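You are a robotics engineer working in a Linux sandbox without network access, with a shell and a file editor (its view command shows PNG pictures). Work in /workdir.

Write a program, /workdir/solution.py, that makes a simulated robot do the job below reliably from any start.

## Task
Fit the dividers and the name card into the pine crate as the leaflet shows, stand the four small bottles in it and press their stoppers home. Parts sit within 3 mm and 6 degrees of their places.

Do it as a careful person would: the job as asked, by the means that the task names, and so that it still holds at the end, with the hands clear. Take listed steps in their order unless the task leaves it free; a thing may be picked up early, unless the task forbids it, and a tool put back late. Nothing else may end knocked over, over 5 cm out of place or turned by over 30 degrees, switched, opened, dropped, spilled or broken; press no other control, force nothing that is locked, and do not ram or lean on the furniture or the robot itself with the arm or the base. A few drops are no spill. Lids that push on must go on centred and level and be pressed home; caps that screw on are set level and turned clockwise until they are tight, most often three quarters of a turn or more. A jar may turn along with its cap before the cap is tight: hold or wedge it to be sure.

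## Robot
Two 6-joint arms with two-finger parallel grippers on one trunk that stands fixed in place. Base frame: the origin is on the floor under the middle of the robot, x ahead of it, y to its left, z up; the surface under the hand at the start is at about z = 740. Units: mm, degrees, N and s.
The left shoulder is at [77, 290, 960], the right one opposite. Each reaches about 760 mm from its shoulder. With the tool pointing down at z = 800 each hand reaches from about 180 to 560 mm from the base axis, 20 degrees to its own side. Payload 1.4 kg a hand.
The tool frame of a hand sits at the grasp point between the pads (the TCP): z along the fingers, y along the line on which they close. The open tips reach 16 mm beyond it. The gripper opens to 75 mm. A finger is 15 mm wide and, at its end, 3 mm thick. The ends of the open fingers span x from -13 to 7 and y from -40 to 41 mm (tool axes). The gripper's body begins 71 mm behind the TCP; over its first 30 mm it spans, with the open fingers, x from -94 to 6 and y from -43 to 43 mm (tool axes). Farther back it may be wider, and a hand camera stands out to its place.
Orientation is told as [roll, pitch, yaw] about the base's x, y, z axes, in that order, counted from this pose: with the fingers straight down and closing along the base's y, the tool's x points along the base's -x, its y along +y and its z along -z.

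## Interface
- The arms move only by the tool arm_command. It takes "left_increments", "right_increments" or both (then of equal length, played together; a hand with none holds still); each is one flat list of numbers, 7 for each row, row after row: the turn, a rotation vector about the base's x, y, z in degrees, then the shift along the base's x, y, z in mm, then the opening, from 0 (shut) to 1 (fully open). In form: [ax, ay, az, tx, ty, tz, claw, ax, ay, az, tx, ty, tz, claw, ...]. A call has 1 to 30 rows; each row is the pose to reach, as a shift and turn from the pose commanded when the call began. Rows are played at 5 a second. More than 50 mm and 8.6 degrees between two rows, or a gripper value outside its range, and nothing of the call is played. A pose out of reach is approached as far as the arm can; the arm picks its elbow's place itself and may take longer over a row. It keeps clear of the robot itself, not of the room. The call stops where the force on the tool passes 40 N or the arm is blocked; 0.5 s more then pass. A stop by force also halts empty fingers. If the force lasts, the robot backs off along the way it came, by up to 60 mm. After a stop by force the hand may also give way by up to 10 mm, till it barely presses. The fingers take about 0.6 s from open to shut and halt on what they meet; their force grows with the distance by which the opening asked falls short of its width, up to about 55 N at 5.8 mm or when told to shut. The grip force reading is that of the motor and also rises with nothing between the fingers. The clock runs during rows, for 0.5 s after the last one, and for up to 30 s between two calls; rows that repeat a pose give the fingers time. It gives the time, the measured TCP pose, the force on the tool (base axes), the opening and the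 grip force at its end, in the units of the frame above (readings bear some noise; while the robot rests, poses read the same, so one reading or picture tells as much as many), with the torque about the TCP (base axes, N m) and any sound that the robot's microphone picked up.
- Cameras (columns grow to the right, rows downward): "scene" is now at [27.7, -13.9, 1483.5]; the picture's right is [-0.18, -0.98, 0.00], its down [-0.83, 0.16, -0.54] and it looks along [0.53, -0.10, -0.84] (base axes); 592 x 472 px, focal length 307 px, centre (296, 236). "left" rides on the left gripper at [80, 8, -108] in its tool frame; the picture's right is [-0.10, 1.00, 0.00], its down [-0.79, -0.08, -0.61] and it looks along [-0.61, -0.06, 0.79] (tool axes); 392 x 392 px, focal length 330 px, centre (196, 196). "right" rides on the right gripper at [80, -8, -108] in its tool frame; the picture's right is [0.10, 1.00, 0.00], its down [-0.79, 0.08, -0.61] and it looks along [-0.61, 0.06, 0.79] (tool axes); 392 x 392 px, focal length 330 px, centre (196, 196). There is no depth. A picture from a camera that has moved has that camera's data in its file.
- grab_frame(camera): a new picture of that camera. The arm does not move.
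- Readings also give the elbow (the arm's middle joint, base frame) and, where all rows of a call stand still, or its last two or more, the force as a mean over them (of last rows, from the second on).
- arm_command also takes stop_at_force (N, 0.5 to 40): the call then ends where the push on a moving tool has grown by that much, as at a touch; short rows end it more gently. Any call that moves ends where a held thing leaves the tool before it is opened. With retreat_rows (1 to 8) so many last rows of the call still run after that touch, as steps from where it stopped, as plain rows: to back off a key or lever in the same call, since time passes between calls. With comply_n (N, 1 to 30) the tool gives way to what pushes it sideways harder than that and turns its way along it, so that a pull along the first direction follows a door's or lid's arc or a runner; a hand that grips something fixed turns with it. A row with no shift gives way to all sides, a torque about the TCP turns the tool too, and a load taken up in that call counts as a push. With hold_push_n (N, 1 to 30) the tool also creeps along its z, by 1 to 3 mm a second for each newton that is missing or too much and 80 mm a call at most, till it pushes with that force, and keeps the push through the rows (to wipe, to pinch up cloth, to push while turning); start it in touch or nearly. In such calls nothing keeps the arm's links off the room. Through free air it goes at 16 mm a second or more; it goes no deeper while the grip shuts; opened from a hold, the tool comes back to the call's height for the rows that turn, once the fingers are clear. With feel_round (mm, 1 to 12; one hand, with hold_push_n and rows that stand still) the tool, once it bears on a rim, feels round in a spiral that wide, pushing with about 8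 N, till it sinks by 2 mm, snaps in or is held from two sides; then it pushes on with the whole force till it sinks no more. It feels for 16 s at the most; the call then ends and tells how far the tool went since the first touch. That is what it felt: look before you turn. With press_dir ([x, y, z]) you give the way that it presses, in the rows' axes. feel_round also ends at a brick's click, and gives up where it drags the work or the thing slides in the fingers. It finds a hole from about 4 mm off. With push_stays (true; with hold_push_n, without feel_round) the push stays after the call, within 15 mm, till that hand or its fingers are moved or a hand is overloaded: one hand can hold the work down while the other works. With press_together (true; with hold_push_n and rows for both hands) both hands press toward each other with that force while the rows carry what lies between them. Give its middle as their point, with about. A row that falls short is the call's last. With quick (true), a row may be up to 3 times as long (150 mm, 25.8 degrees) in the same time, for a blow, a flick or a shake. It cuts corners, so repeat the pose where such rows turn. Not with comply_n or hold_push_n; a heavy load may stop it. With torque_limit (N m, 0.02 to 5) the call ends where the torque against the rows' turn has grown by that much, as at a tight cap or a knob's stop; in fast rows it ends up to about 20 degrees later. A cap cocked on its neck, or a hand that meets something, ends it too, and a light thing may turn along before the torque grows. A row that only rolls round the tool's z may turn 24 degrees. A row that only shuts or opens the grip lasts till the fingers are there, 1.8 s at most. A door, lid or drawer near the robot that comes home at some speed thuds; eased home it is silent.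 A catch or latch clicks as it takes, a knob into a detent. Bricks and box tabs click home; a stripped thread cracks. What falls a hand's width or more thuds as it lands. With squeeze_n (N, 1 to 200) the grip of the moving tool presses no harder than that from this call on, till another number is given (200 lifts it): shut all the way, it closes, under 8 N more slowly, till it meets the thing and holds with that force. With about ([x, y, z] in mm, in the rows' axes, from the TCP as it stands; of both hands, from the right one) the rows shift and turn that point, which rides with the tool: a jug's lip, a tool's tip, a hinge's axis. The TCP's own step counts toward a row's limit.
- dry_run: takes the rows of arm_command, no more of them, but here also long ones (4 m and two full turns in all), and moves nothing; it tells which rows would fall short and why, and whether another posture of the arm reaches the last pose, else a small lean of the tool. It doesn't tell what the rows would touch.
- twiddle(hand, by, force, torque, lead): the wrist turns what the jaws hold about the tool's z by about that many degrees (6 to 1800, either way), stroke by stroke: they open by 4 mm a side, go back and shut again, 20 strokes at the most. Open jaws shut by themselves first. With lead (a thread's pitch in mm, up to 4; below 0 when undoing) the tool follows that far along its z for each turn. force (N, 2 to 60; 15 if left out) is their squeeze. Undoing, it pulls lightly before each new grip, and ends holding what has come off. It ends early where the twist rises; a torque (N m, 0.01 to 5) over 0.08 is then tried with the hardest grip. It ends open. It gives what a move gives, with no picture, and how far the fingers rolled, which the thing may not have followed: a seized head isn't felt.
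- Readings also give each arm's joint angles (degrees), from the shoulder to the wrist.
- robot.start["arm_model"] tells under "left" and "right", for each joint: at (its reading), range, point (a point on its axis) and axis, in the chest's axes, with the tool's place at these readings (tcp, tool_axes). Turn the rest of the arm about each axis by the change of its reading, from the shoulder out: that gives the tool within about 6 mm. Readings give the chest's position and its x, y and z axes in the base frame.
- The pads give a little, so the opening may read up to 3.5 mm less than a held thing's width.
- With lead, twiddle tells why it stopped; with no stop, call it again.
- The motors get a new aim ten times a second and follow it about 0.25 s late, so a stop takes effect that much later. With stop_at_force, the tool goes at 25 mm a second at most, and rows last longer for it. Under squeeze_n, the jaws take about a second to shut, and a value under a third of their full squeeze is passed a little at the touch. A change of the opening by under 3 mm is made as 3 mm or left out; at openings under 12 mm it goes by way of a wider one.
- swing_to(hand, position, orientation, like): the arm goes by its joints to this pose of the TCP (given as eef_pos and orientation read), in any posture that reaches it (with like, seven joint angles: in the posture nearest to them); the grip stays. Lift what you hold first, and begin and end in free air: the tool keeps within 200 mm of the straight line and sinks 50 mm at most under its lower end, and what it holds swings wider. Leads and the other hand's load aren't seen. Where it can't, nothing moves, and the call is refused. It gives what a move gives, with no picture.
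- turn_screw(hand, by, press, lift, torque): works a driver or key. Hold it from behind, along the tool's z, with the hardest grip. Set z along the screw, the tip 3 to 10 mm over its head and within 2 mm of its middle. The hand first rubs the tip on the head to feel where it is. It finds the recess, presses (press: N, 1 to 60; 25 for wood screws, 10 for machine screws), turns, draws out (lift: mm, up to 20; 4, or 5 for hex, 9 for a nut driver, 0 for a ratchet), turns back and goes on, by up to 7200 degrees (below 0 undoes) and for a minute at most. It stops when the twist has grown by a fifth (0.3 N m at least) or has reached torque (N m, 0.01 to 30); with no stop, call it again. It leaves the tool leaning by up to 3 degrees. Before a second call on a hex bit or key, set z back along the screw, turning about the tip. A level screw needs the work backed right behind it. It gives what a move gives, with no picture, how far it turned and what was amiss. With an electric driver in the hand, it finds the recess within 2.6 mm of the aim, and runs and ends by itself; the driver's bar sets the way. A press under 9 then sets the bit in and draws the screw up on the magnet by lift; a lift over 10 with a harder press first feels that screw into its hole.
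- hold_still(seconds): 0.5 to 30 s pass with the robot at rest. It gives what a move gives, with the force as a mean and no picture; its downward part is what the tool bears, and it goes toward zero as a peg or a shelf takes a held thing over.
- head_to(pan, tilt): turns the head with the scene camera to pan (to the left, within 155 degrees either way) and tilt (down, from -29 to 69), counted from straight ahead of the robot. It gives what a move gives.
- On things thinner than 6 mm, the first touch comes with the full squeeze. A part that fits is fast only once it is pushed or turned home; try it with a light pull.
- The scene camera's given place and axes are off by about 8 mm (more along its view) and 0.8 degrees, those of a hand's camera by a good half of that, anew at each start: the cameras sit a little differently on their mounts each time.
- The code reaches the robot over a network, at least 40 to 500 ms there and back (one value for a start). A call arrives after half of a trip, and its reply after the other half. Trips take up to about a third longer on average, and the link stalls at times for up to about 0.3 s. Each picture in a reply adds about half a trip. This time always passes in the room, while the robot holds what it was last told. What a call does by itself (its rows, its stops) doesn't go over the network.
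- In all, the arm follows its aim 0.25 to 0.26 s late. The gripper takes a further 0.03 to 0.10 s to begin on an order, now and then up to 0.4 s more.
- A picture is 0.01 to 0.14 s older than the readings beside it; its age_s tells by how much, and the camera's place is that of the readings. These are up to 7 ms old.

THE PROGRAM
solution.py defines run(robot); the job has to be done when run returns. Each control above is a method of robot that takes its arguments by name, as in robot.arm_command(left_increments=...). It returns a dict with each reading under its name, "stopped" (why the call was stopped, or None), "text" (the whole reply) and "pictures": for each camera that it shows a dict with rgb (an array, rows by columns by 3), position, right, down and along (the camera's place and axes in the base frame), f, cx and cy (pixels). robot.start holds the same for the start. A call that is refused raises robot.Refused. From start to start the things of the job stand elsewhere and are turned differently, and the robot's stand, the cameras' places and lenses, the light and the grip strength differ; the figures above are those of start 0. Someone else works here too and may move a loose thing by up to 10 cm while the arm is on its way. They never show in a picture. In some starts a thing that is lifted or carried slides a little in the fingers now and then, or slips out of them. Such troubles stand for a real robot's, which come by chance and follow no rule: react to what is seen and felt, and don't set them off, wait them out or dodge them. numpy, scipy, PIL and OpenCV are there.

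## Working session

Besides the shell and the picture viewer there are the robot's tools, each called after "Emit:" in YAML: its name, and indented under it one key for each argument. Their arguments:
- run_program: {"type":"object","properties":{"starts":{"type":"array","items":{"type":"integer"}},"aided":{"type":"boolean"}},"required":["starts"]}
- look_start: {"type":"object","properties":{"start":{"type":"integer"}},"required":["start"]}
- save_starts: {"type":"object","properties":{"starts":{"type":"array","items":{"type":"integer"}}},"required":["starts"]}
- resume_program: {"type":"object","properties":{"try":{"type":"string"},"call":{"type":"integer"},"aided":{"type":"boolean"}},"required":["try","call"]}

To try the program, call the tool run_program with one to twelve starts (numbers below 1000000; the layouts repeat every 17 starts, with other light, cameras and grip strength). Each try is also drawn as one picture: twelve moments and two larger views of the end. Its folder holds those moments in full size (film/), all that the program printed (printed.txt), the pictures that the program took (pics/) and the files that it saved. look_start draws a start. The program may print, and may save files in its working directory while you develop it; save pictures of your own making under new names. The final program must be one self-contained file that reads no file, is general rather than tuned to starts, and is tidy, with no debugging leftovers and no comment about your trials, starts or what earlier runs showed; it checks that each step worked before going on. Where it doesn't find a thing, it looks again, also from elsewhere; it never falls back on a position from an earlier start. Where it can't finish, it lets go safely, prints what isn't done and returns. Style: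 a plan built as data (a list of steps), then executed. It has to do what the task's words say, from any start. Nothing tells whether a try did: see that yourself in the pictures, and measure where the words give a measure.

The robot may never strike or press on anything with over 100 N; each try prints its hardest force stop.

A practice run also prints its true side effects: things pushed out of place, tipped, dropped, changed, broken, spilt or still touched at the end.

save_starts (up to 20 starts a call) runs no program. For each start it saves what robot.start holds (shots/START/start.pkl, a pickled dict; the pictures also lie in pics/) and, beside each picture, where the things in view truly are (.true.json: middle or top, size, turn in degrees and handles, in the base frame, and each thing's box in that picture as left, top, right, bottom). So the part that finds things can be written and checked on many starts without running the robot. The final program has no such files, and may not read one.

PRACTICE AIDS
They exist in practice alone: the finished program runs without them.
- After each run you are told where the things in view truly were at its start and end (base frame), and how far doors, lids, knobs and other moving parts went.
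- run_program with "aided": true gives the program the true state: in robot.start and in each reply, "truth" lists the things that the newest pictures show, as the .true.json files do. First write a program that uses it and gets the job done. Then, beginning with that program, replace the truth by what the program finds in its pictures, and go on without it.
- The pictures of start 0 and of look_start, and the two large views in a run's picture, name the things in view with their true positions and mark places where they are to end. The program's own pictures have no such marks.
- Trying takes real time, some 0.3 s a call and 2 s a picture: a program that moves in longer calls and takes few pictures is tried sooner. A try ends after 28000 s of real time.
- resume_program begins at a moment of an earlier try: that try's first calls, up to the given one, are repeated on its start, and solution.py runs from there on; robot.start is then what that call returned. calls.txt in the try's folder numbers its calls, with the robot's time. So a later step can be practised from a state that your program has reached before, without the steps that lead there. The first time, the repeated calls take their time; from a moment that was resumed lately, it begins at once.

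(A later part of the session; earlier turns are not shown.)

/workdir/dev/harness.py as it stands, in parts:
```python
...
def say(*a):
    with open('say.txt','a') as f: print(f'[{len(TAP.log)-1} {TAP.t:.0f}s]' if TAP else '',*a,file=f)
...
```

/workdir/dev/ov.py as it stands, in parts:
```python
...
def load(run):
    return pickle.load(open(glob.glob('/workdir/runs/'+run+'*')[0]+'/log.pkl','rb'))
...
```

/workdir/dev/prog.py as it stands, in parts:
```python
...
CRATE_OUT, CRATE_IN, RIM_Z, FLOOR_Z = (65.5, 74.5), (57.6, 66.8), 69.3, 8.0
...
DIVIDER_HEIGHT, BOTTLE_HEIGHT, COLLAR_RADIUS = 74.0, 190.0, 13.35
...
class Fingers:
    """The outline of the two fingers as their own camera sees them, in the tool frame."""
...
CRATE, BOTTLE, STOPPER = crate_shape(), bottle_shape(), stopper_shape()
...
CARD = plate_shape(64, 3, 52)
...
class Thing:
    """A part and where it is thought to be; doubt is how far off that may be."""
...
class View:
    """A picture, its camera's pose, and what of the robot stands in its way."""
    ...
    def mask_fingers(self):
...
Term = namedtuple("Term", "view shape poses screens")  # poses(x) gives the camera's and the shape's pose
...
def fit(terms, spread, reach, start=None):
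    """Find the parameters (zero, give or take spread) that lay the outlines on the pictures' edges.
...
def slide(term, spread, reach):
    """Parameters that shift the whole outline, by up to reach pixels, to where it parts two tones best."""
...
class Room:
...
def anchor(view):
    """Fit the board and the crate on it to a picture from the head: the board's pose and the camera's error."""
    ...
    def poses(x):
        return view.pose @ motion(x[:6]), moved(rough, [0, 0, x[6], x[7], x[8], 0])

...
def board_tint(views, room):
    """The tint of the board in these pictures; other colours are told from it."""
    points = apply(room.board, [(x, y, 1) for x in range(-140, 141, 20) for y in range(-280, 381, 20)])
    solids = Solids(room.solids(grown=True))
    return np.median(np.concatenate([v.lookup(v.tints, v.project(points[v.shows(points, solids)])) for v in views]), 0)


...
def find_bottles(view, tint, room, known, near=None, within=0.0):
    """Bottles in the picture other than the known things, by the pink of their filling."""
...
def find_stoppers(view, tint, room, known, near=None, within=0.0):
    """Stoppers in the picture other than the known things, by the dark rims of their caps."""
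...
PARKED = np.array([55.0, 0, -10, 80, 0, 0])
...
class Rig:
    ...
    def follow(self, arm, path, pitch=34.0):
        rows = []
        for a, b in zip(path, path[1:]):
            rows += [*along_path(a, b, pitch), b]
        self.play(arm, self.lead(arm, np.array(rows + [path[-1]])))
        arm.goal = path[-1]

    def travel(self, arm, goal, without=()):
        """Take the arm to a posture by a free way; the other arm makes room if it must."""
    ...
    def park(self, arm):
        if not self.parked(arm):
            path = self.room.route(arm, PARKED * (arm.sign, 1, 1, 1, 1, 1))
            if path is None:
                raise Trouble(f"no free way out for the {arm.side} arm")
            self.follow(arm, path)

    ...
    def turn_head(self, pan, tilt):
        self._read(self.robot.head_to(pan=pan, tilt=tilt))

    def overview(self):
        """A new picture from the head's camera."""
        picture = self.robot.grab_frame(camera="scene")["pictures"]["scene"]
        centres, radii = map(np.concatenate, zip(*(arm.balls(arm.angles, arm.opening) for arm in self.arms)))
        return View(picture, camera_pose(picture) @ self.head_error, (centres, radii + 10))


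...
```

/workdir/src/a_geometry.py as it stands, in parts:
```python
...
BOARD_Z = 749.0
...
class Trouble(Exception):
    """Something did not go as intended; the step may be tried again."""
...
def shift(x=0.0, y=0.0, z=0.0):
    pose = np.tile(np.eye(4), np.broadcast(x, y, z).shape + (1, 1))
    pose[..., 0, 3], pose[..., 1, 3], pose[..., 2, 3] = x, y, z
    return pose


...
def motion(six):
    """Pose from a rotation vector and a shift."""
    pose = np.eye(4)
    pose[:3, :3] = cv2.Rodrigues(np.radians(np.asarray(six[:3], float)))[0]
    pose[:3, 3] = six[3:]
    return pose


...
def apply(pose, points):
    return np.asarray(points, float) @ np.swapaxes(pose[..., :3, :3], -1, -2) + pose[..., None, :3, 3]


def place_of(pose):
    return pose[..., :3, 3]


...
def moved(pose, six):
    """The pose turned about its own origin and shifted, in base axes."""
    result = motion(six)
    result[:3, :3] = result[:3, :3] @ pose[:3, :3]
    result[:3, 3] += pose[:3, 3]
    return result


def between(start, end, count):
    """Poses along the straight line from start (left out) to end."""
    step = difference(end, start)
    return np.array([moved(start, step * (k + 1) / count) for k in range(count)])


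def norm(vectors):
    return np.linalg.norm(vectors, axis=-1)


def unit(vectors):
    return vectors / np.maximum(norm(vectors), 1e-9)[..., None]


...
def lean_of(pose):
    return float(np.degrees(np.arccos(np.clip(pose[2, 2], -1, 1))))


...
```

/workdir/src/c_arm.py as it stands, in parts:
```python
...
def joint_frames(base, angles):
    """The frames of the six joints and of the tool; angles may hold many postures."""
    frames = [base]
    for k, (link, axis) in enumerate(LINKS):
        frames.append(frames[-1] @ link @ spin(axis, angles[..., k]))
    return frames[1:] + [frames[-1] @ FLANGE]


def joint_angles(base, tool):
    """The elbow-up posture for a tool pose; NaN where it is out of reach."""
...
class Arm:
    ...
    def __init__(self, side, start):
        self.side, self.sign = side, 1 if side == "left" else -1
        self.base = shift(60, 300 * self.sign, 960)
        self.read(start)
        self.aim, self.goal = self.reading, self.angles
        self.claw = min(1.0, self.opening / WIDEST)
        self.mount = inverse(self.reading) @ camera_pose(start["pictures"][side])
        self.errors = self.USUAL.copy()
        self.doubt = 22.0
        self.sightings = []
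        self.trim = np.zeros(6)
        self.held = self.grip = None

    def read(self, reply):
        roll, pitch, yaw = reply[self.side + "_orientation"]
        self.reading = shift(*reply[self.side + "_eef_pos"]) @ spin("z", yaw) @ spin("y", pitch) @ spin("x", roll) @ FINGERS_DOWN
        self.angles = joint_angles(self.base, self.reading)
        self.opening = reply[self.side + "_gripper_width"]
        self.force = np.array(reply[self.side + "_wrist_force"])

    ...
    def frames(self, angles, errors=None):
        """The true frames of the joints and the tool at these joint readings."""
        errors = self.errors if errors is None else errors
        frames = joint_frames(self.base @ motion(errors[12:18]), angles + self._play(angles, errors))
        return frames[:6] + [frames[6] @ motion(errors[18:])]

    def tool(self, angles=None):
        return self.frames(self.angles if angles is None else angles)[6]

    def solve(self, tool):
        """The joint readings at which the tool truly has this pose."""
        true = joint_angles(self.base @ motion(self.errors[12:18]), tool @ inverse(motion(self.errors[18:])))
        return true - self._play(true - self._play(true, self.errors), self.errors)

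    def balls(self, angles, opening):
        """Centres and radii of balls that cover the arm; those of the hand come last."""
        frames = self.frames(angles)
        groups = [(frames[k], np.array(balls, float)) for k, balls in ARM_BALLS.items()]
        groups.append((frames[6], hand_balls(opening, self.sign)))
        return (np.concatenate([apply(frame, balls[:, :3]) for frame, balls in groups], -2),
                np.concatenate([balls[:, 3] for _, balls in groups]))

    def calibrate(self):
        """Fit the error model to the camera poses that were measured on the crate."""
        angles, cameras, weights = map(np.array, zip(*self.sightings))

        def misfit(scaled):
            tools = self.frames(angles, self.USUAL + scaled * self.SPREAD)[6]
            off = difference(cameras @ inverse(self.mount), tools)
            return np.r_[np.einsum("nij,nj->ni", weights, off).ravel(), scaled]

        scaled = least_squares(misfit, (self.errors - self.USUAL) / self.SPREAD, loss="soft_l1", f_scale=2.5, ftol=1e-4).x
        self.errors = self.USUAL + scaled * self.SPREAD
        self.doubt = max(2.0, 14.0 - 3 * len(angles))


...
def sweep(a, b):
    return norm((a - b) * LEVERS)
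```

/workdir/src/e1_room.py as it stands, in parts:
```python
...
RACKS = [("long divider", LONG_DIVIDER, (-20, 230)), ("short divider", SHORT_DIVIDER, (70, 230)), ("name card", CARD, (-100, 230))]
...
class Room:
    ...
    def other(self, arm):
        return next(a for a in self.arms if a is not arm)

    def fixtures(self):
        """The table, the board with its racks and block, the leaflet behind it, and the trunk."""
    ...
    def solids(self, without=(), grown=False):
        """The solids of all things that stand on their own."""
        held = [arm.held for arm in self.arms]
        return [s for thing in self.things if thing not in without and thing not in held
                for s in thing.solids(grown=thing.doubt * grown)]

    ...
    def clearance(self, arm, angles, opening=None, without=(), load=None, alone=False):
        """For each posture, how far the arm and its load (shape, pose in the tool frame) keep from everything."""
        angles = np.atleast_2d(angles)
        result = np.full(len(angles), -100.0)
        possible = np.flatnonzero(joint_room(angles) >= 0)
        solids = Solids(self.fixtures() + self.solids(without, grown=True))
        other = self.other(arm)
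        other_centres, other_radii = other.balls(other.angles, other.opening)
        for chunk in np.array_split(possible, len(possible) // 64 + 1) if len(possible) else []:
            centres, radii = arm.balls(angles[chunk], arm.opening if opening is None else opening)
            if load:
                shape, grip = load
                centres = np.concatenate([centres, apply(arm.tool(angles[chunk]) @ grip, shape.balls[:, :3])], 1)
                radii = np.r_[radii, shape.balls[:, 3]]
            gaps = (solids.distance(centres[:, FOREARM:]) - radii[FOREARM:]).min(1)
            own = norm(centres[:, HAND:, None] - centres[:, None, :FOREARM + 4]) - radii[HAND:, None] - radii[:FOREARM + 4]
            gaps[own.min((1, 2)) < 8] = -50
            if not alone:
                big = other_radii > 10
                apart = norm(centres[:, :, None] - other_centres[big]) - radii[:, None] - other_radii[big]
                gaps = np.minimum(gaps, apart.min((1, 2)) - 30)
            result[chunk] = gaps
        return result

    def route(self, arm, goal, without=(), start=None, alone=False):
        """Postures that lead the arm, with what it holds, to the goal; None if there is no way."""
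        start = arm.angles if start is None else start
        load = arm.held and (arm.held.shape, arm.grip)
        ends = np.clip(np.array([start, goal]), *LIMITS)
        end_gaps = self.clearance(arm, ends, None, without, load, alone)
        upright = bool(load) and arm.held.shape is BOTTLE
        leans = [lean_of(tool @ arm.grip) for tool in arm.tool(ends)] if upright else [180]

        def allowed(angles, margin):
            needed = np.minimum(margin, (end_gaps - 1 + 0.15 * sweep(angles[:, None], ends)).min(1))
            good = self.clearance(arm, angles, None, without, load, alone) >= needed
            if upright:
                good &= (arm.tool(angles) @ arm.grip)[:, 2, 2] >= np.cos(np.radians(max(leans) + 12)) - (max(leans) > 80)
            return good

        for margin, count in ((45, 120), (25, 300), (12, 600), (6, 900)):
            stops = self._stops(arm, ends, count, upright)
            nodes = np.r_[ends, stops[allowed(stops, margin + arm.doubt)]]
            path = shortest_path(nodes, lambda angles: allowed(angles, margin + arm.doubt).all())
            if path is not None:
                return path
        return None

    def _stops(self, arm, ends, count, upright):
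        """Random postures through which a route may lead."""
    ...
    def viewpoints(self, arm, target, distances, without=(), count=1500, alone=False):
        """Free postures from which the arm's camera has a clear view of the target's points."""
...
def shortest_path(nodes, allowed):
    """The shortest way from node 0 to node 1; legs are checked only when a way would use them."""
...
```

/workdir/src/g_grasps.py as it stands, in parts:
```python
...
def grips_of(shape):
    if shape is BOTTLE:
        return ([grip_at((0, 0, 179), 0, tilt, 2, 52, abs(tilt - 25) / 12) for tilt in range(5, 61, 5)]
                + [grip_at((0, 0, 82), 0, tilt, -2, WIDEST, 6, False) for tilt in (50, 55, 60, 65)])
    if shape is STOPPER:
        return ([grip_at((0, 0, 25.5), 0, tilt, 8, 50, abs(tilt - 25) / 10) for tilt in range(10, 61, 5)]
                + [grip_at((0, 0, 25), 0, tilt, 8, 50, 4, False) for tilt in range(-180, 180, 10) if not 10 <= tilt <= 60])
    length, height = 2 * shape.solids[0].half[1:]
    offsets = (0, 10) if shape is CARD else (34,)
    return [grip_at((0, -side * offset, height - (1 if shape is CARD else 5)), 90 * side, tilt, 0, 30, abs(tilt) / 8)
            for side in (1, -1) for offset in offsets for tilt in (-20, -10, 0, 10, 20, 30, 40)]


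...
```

```bash
cd /workdir; for d in runs/007_* runs/008_*; do echo $d $(stat -c '%w|%y' $d/say.txt | sed 's/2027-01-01 //g; s/\.[0-9]* +0000//g') $(tail -1 $d/printed.txt); done; cat dev/t11.py; head -c 600 runs/007_start17/calls.txt; python3 - <<'E'
import pickle
L=pickle.load(open('/workdir/runs/007_start17/log.pkl','rb'))
for n,k,o in L[-3:]:
    print(n,list(o.keys()))
print(L[-1][2]['truth'][:5]); print(L[-2][2]['text'][:300])
E
```

```text
runs/007_start17 13:56:14|13:56:56 calls 39 sim 91.8 real 76 cpu 5
runs/007_start18 13:55:57|13:56:49 calls 39 sim 91.7 real 81 cpu 5
runs/007_start19 13:56:16|13:57:00 calls 39 sim 87.6 real 79 cpu 7
runs/007_start20 13:56:00|13:56:49 calls 39 sim 93.8 real 85 cpu 7
runs/007_start21 13:56:28|13:57:24 calls 40 sim 95.8 real 88 cpu 7
runs/007_start22 13:56:16|13:56:58 calls 39 sim 96.2 real 81 cpu 5
runs/007_start23 13:56:13|13:57:11 calls 40 sim 107.1 real 97 cpu 7
runs/007_start24 13:55:58|13:56:37 calls 37 sim 91.0 real 80 cpu 6
runs/007_start25 13:55:59|13:56:50 calls 38 sim 106.7 real 92 cpu 8
runs/008_start26 13:58:57|13:59:55 calls 41 sim 111.6 real 108 cpu 8
runs/008_start27 13:58:36|13:59:26 calls 37 sim 84.9 real 86 cpu 7
runs/008_start28 13:58:35|13:59:31 calls 39 sim 94.6 real 94 cpu 7
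runs/008_start29 13:58:38|13:59:33 calls 42 sim 109.0 real 102 cpu 7
runs/008_start30 13:58:53|13:59:45 calls 37 sim 99.4 real 94 cpu 7
runs/008_start31 13:58:56|13:59:48 calls 36 sim 90.2 real 87 cpu 6
runs/008_start32 13:58:40|13:59:33 calls 40 sim 106.8 real 101 cpu 7
runs/008_start33 13:58:53|13:59:43 calls 38 sim 100.2 real 93 cpu 6
from off import *
def mid(shape,p): return apply(p,[(0,0,110 if shape is BOTTLE else 22)])[0]
def report(shape,F,things):
    T=[t for t in things if t.shape is shape];out='';used=set()
    for f in F:
        d=[norm(mid(shape,f.pose)-mid(shape,t.pose)) for t in T];k=int(np.argmin(d))
        a=np.degrees(np.arccos(np.clip(f.pose[:3,2]@T[k].pose[:3,2],-1,1)))
        if d[k]<25: used.add(k);out+=' %.2f/%.0f'%(f.score,d[k])+('@%.0f'%a if a>8 else '')
        else: out+=' FALSE%.2f(%.0f,%.0f)'%(f.score,*mid(shape,f.pose)[:2])
    return out,[t for k,t in enumerate(T) if k not in used]
if __name__=='__main__':
  for s in map(int,sys.argv[1:]):
    rig,V,board,things=cal(s);room=rig.room
    v=[v for v in V if v.cam=='scene'][0];room.things=things[:4];tint=board_tint([v],room);t0=time.time()
    B=find_bottles(v,tint,room,room.things);t1=time.time()
    S=find_stoppers(v,tint,room,room.things+[Thing('',BOTTLE,f.pose) for f in B]);t2=time.time()
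    a,ma=report(BOTTLE,B,things);b,mb=report(STOPPER,S,things)
    print(s,'B',a,'MISS'*len(ma),'| S',b,'MISS'*len(mb),'%.1f %.1f'%(t1-t0,t2-t1))
1 4.2 s arm_command
2 4.3 s grab_frame
3 9.5 s arm_command
4 9.6 s grab_frame
5 10.9 s head_to
6 11.0 s grab_frame
7 17.9 s arm_command
8 18.7 s arm_command
9 18.8 s grab_frame
10 21.8 s arm_command
11 21.9 s grab_frame
12 25.9 s arm_command
13 25.9 s grab_frame
14 32.2 s arm_command
15 32.4 s grab_frame
16 36.3 s arm_command
17 36.4 s grab_frame
18 40.1 s arm_command
19 40.2 s grab_frame
20 45.8 s arm_command
21 52.8 s arm_command
22 53.8 s arm_command
23 53.9 s grab_frame
24 58.0 s arm_command
25 58.1 s grab_frame
26 62.5 s arm_command
27 62.6 s grab_frame
28 69.6 s arm_command
29 71.0 s armgrab_frame ['stopped', 'text', 'taken', 'truth', 'pictures']
arm_command ['stopped', 'text', 'time_s', 'left_eef_pos', 'left_orientation', 'left_wrist_force', 'left_mean force', 'left_wrist_torque', 'left_gripper_width', 'left_gripper_force', 'left_joint angles', 'left_elbow', 'right_eef_pos', 'right_orientation', 'right_wrist_force', 'right_mean force', 'right_wrist_torque', 'right_gripper_width', 'right_gripper_force', 'right_joint angles', 'right_elbow', "right joints allow a turn about the tool's z of", 'chest position', 'chest axes', 'head pan, tilt', 'truth', 'pictures']
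grab_frame ['stopped', 'text', 'taken', 'truth', 'pictures']
[{'name': 'long divider', 'centre': [465.0, 270.0, 786.0], 'size': [132.0, 5.0, 74.0], 'yaw': -90.0, 'tilt': 0, 'foot_top_z': [749.0, 823.0]}, {'name': 'short divider', 'centre': [555.0, 270.0, 786.0], 'size': [114.0, 5.0, 74.0], 'yaw': -90.0, 'tilt': 0, 'foot_top_z': [749.0, 823.0]}, {'name': 'name card', 'centre': [385.0, 270.0, 775.0], 'size': [64.0, 3.0, 52.0], 'yaw': -90.0, 'tilt': 0, 'foot_top_z': [749.0, 801.0]}, {'name': 'small rhubarb wine bottle', 'centre': [353.0, -196.0, 844.0], 'size': [51.0, 51.0, 190.0], 'yaw': 67.0, 'tilt': 0, 'foot_top_z': [749.0, 939.0]}, {'name': 'small rhubarb wine bottle', 'centre': [329.0, -327.0, 844.0], 'size': [51.0, 51.0, 190.0], 'yaw': -106.0, 'tilt': 0, 'foot_top_z': [749.0, 939.0]}]
time_s: 91.8
left_eef_pos: [228.0, 538.3, 1084.6]
left_orientation: [-0.2, -20.3, 54.7]
left_wrist_force: [-0.3, -0.6, -0.4]
left_mean force: [-0.23, -0.24, -0.43]
left_wrist_torque: [0.01, 0.0, 0.01]
left_gripper_width: 75.0
left_gripper_force: 0.1
left_joint angles: [-54.9, -0.3, 0.0, 80.4, 79.6, 
```

```bash
cd /workdir; python3 - <<'E'
import re
def sub(f,a,b):
    s=open(f).read(); assert a in s,(f,a); open(f,'w').write(s.replace(a,b,1))
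f='src/c_arm.py'
sub(f,"""        self.sightings = []
""","""        self.sightings = []
        self.nudge = np.eye(4)  # what the model still misses here, as last measured
        self.claim = []  # postures that the other arm has to leave free
""")
sub(f,"joint_frames(self.base @ motion(errors[12:18]), angles","joint_frames(self.nudge @ self.base @ motion(errors[12:18]), angles")
sub(f,"joint_angles(self.base @ motion(self.errors[12:18])","joint_angles(self.nudge @ self.base @ motion(self.errors[12:18])")
sub(f,"""    def calibrate(self):""","""    def space(self):
        \"\"\"The balls of the arm as it stands and in the postures that it has claimed.\"\"\"
        centres, radii = self.balls(np.array([self.angles, *self.claim]), self.opening)
        return centres.reshape(-1, 3), np.tile(radii, len(centres))

    def calibrate(self):""")
f='src/e1_room.py'
sub(f,"""        other = self.other(arm)
        other_centres, other_radii = other.balls(other.angles, other.opening)
""","""        other_centres, other_radii = self.other(arm).space()
""")
sub(f,"""        def allowed(angles, margin):
            needed = np.minimum(margin, (end_gaps - 1 + 0.15 * sweep(angles[:, None], ends)).min(1))
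            good = self.clearance(arm, angles, None, without, load, alone) >= needed
""","""        def height(angles):
            centres, radii = arm.balls(angles, arm.opening)
            return (centres[..., 2] - radii).min(-1)

        def allowed(angles, margin, level):
            away = sweep(angles[:, None], ends)
            needed = np.minimum(margin + arm.doubt, (end_gaps - 1 + 0.15 * away).min(1))
            good = self.clearance(arm, angles, None, without, load, alone) >= needed
            good &= height(angles) >= np.minimum(level, (height(ends) - 2 + 0.3 * away).min(1))
""")
sub(f,"""        for margin, count in ((45, 120), (25, 300), (12, 600), (6, 900)):
            stops = self._stops(arm, ends, count, upright)
            nodes = np.r_[ends, stops[allowed(stops, margin + arm.doubt)]]
            path = shortest_path(nodes, lambda angles: allowed(angles, margin + arm.doubt).all())
""","""        aloft = 0 if load else BOARD_Z + BOTTLE_HEIGHT + 20  # an empty hand stays above whatever may have been moved
        for margin, level, count in ((40, aloft, 150), (22, aloft, 300), (22, 0, 300), (12, 0, 600), (6, 0, 900)):
            stops = self._stops(arm, ends, count, upright)
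            nodes = np.r_[ends, stops[allowed(stops, margin, level)]]
            path = shortest_path(nodes, lambda angles: allowed(angles, margin, level).all())
""")
f='src/g_grasps.py'
sub(f,"offsets = (0, 10) if shape is CARD else (34,)","offsets = (0, 12, -12) if shape is CARD else (30, -30)")
f='src/a_geometry.py'
sub(f,"""def between(start""","""def about(point, six):
    \"\"\"The motion that turns about a point and shifts, in base axes.\"\"\"
    return moved(shift(*point), six) @ shift(*-point)


def between(start""")
E
cat > src/h_survey.py <<'E'


# ------------------------------------------------------------- calibrating and measuring

HEAD_POSE = (-2, 58)
HAND_PLAY = np.array([0.5, 0.5, 0.5, 3, 3, 3])
GRIP_PLAY = np.array([1.5, 3, 1.5, 3, 0.8, 3])
RIM_POINTS = np.array([(x, y, RIM_Z + 1) for x in (-60, 0, 60) for y in (-70, 0, 70)])


class Surveyor(Rig):
    """Finds the things, calibrates the arms, and measures where a part is."""

    def start(self):
        """Clear the view, map the table and calibrate both hands."""
        for arm in self.arms:
            parked = PARKED * (arm.sign, 1, 1, 1, 1, 1)
            self.follow(arm, [arm.angles, np.r_[arm.angles[0], parked[1:]], parked])
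            arm.mount = fit_mount(arm.mount, [self.view(arm)])
        self.turn_head(*HEAD_POSE)
        self.room.board, self.head_error = anchor(self.overview())
        self.crate = Thing("crate", CRATE, self.room.board)
        self.room.things = [self.crate] + [Thing(name, shape, self.room.board @ shift(*spot)) for name, shape, spot in RACKS]
        self.survey(BOTTLE, STOPPER)
        for arm in self.arms:
            self.calibrate(arm)
            self.park(arm)

    def calibrate(self, arm):
        """Look at the crate from several postures, and fit the camera's mount and the arm's errors."""
        views = []
        while len(views) < 7 and (len(views) < 4 or len(arm.sightings) < 4):
            postures, shown = self.room.viewpoints(arm, apply(self.crate.pose, RIM_POINTS), (230, 340), [self.crate])
            if (shown > 0.7).sum() < 10:
                postures, shown = self.room.viewpoints(arm, apply(self.crate.pose, RIM_POINTS), (320, 450), [self.crate], 4000)
            postures = postures[shown >= min(0.75, shown.max(initial=0) - 0.1)]
            if not len(postures):
                break
            novelty = norm(postures[:, None] - [view.angles for view in views]).clip(0, 70).min(1) if views else 0
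            self.travel(arm, postures[np.argmax(novelty - 0.02 * sweep(postures, arm.angles))])
            views.append(self.view(arm))
            arm.mount = fit_mount(arm.mount, views)
            for _ in range(2):
                sightings = [self.sight(view, wide=len(arm.sightings) < 2) for view in views]
                best = max(support for support, _ in sightings)
                arm.sightings = [sighting for support, sighting in sightings if support > max(0.62, best - 0.14)]
                if arm.sightings:
                    arm.calibrate()
            say('cal', arm.side, np.array([s for s, _ in sightings]))
        if len(arm.sightings) < 2:
            raise Trouble(f"the {arm.side} hand's camera could not make out the crate")

    def sight(self, view, wide):
        """The camera's pose by the crate in its picture, with the support for it."""
        view.mask_fingers()
        camera = view.arm.tool(view.angles) @ view.arm.mount
        spread = np.repeat([2.5, 12], 3) * (1 if wide else 0.5)
        term = Term(view, CRATE, lambda x: (moved(camera, x), self.crate.pose), self.room.solids([self.crate]))
        best = max(fit([term], spread, 10, slide(term, spread, 70 if wide else 40)), fit([term], spread, 20 if wide else 10),
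                   fit([term], spread, 4), key=lambda f: f.count[0])
        weight = np.linalg.cholesky(np.linalg.inv(best.covariance + np.diag(np.repeat([0.2, 0.7], 3) ** 2))).T
        return best.support[0] * (best.count[0] > 70), (view.angles, moved(camera, best.x), weight)

    def survey(self, *shapes):
        """Bring the loose bottles or stoppers up to date with a picture from the head."""
        room, view = self.room, self.overview()
        tint = board_tint([view], room)
        for shape in shapes:
            loose = [thing for thing in room.things if thing.shape is shape and not thing.seated]
            room.things = [thing for thing in room.things if thing not in loose]
            wanted = 4 - sum(thing.shape is shape for thing in room.things)
            if shape is BOTTLE:
                finds = find_bottles(view, tint, room, [thing for thing in room.things if thing.shape is not STOPPER])
            else:
                finds = [find for find in find_stoppers(view, tint, room, room.things) if find.score > 0.85]
            room.things += [Thing("bottle" if shape is BOTTLE else "stopper", shape, find.pose, 6) for find in finds[:wanted]]
            say('survey', [(np.round(place_of(f.pose)), round(lean_of(f.pose)), round(f.score, 2)) for f in finds])

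    def gauge(self, views, subjects, reach, hands=True):
        """Fit things (each with its spread) and the hands to pictures from the hands, and adopt the result.

        With hands, the crate is the reference; without, the things are placed as the one hand sees them.
        Gives the least share of a subject's outline that was found.
        """
        things, holders = list(subjects), {arm.held: arm for arm in self.arms}
        pivots = {arm: place_of(arm.tool()) for arm in self.arms}
        tools = {arm: arm.tool() for arm in self.arms}

        def nudge(arm, x):
            return about(pivots[arm], x[:12].reshape(2, 6)[self.arms.index(arm)])

        def own(thing, x):
            return x[12:].reshape(-1, 6)[things.index(thing)] if thing in subjects else np.zeros(6)

        def pose(thing, x):
            arm = holders.get(thing)
            return nudge(arm, x) @ tools[arm] @ motion(own(thing, x)) @ arm.grip if arm else moved(thing.pose, own(thing, x))

        def term(view, thing):
            camera = view.arm.tool(view.angles) @ view.arm.mount
            screens = [s for other in self.room.things if other is not thing for s in other.solids(pose(other, 0 * spread))]
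            return Term(view, thing.shape, lambda x: (nudge(view.arm, x) @ camera, pose(thing, x)), screens + self.room.fixtures())

        spread = np.r_[np.tile(HAND_PLAY, 2) * (1 if hands else 1e-3), *subjects.values()]
        shown = things + [self.crate] * hands
        terms = [term(view, thing) for thing in shown for view in views]
        result = max((fit(terms, spread, r) for r in (reach, reach / 2.5)), key=lambda f: sum(f.count))
        counts = np.reshape(result.count, (len(shown), -1))
        samples = counts / np.reshape(result.support, counts.shape).clip(0.01)
        supports = counts.sum(1) / samples.sum(1).clip(20)
        say('gauge', [t.name for t in shown], 'n', counts.tolist(), 'sup', supports, 'x', result.x.reshape(-1, 6)[(0 if hands else 2):].round(1).tolist())
        DEBUG(views, [(t.shape, t.poses(result.x), t.screens, t.view) for t in terms])
        if supports[:len(things)].min() > 0.45:
            for thing in things:
                thing.pose = pose(thing, result.x)
                if thing in holders:
                    holders[thing].grip = motion(own(thing, result.x)) @ holders[thing].grip
            for arm in self.arms:
                arm.nudge = nudge(arm, result.x) @ arm.nudge
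            return True
        return False

    def observe(self, arm, points, distances, without):
        """Bring the other hand's camera to where it sees these points from the side."""
        observer, middle = self.room.other(arm), points.mean(0)
        for limits in (distances, (distances[1], 450)):
            postures, shown = self.room.viewpoints(observer, points, limits, without, 3000)
            eyes = place_of(observer.tool(postures) @ observer.mount)
            crossing = norm(np.cross(unit(eyes - middle), unit(place_of(arm.tool() @ arm.mount) - middle)))
            ratings = 3 * shown + crossing - norm(eyes - middle) / 300 - sweep(postures, observer.angles) / 2000
            for k in np.argsort(-ratings)[:3]:
                path = self.room.route(observer, postures[k]) if shown[k] > 0.5 else None
                if path is not None:
                    say('observer', len(postures), shown[k], crossing[k].round(2), (eyes[k] - middle).round())
                    self.follow(observer, path)
                    observer.nudge = np.eye(4)
                    return [arm, observer]
        return [arm]


def fit_mount(mount, views):
    """The camera's pose on its hand, by the fingers in its pictures."""
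    terms = []
    for view in views:
        bare = View(view.picture, np.eye(4))
        bare.free[int(0.78 * len(bare.free)):] = 0
        terms.append(Term(bare, Fingers(view.opening), lambda x: (moved(mount, x), np.eye(4)), []))
    spread = np.array([0.25, 0.25, 0.25, 4.2, 2.6, 4.8])
    fits = [fit(terms, spread, 3), fit(terms, spread, 10), fit(terms, spread, 5, slide(terms[-1], spread, 30))]
    return moved(mount, max(fits, key=lambda f: sum(f.support)).x)
E
```

```text
(no output)
```

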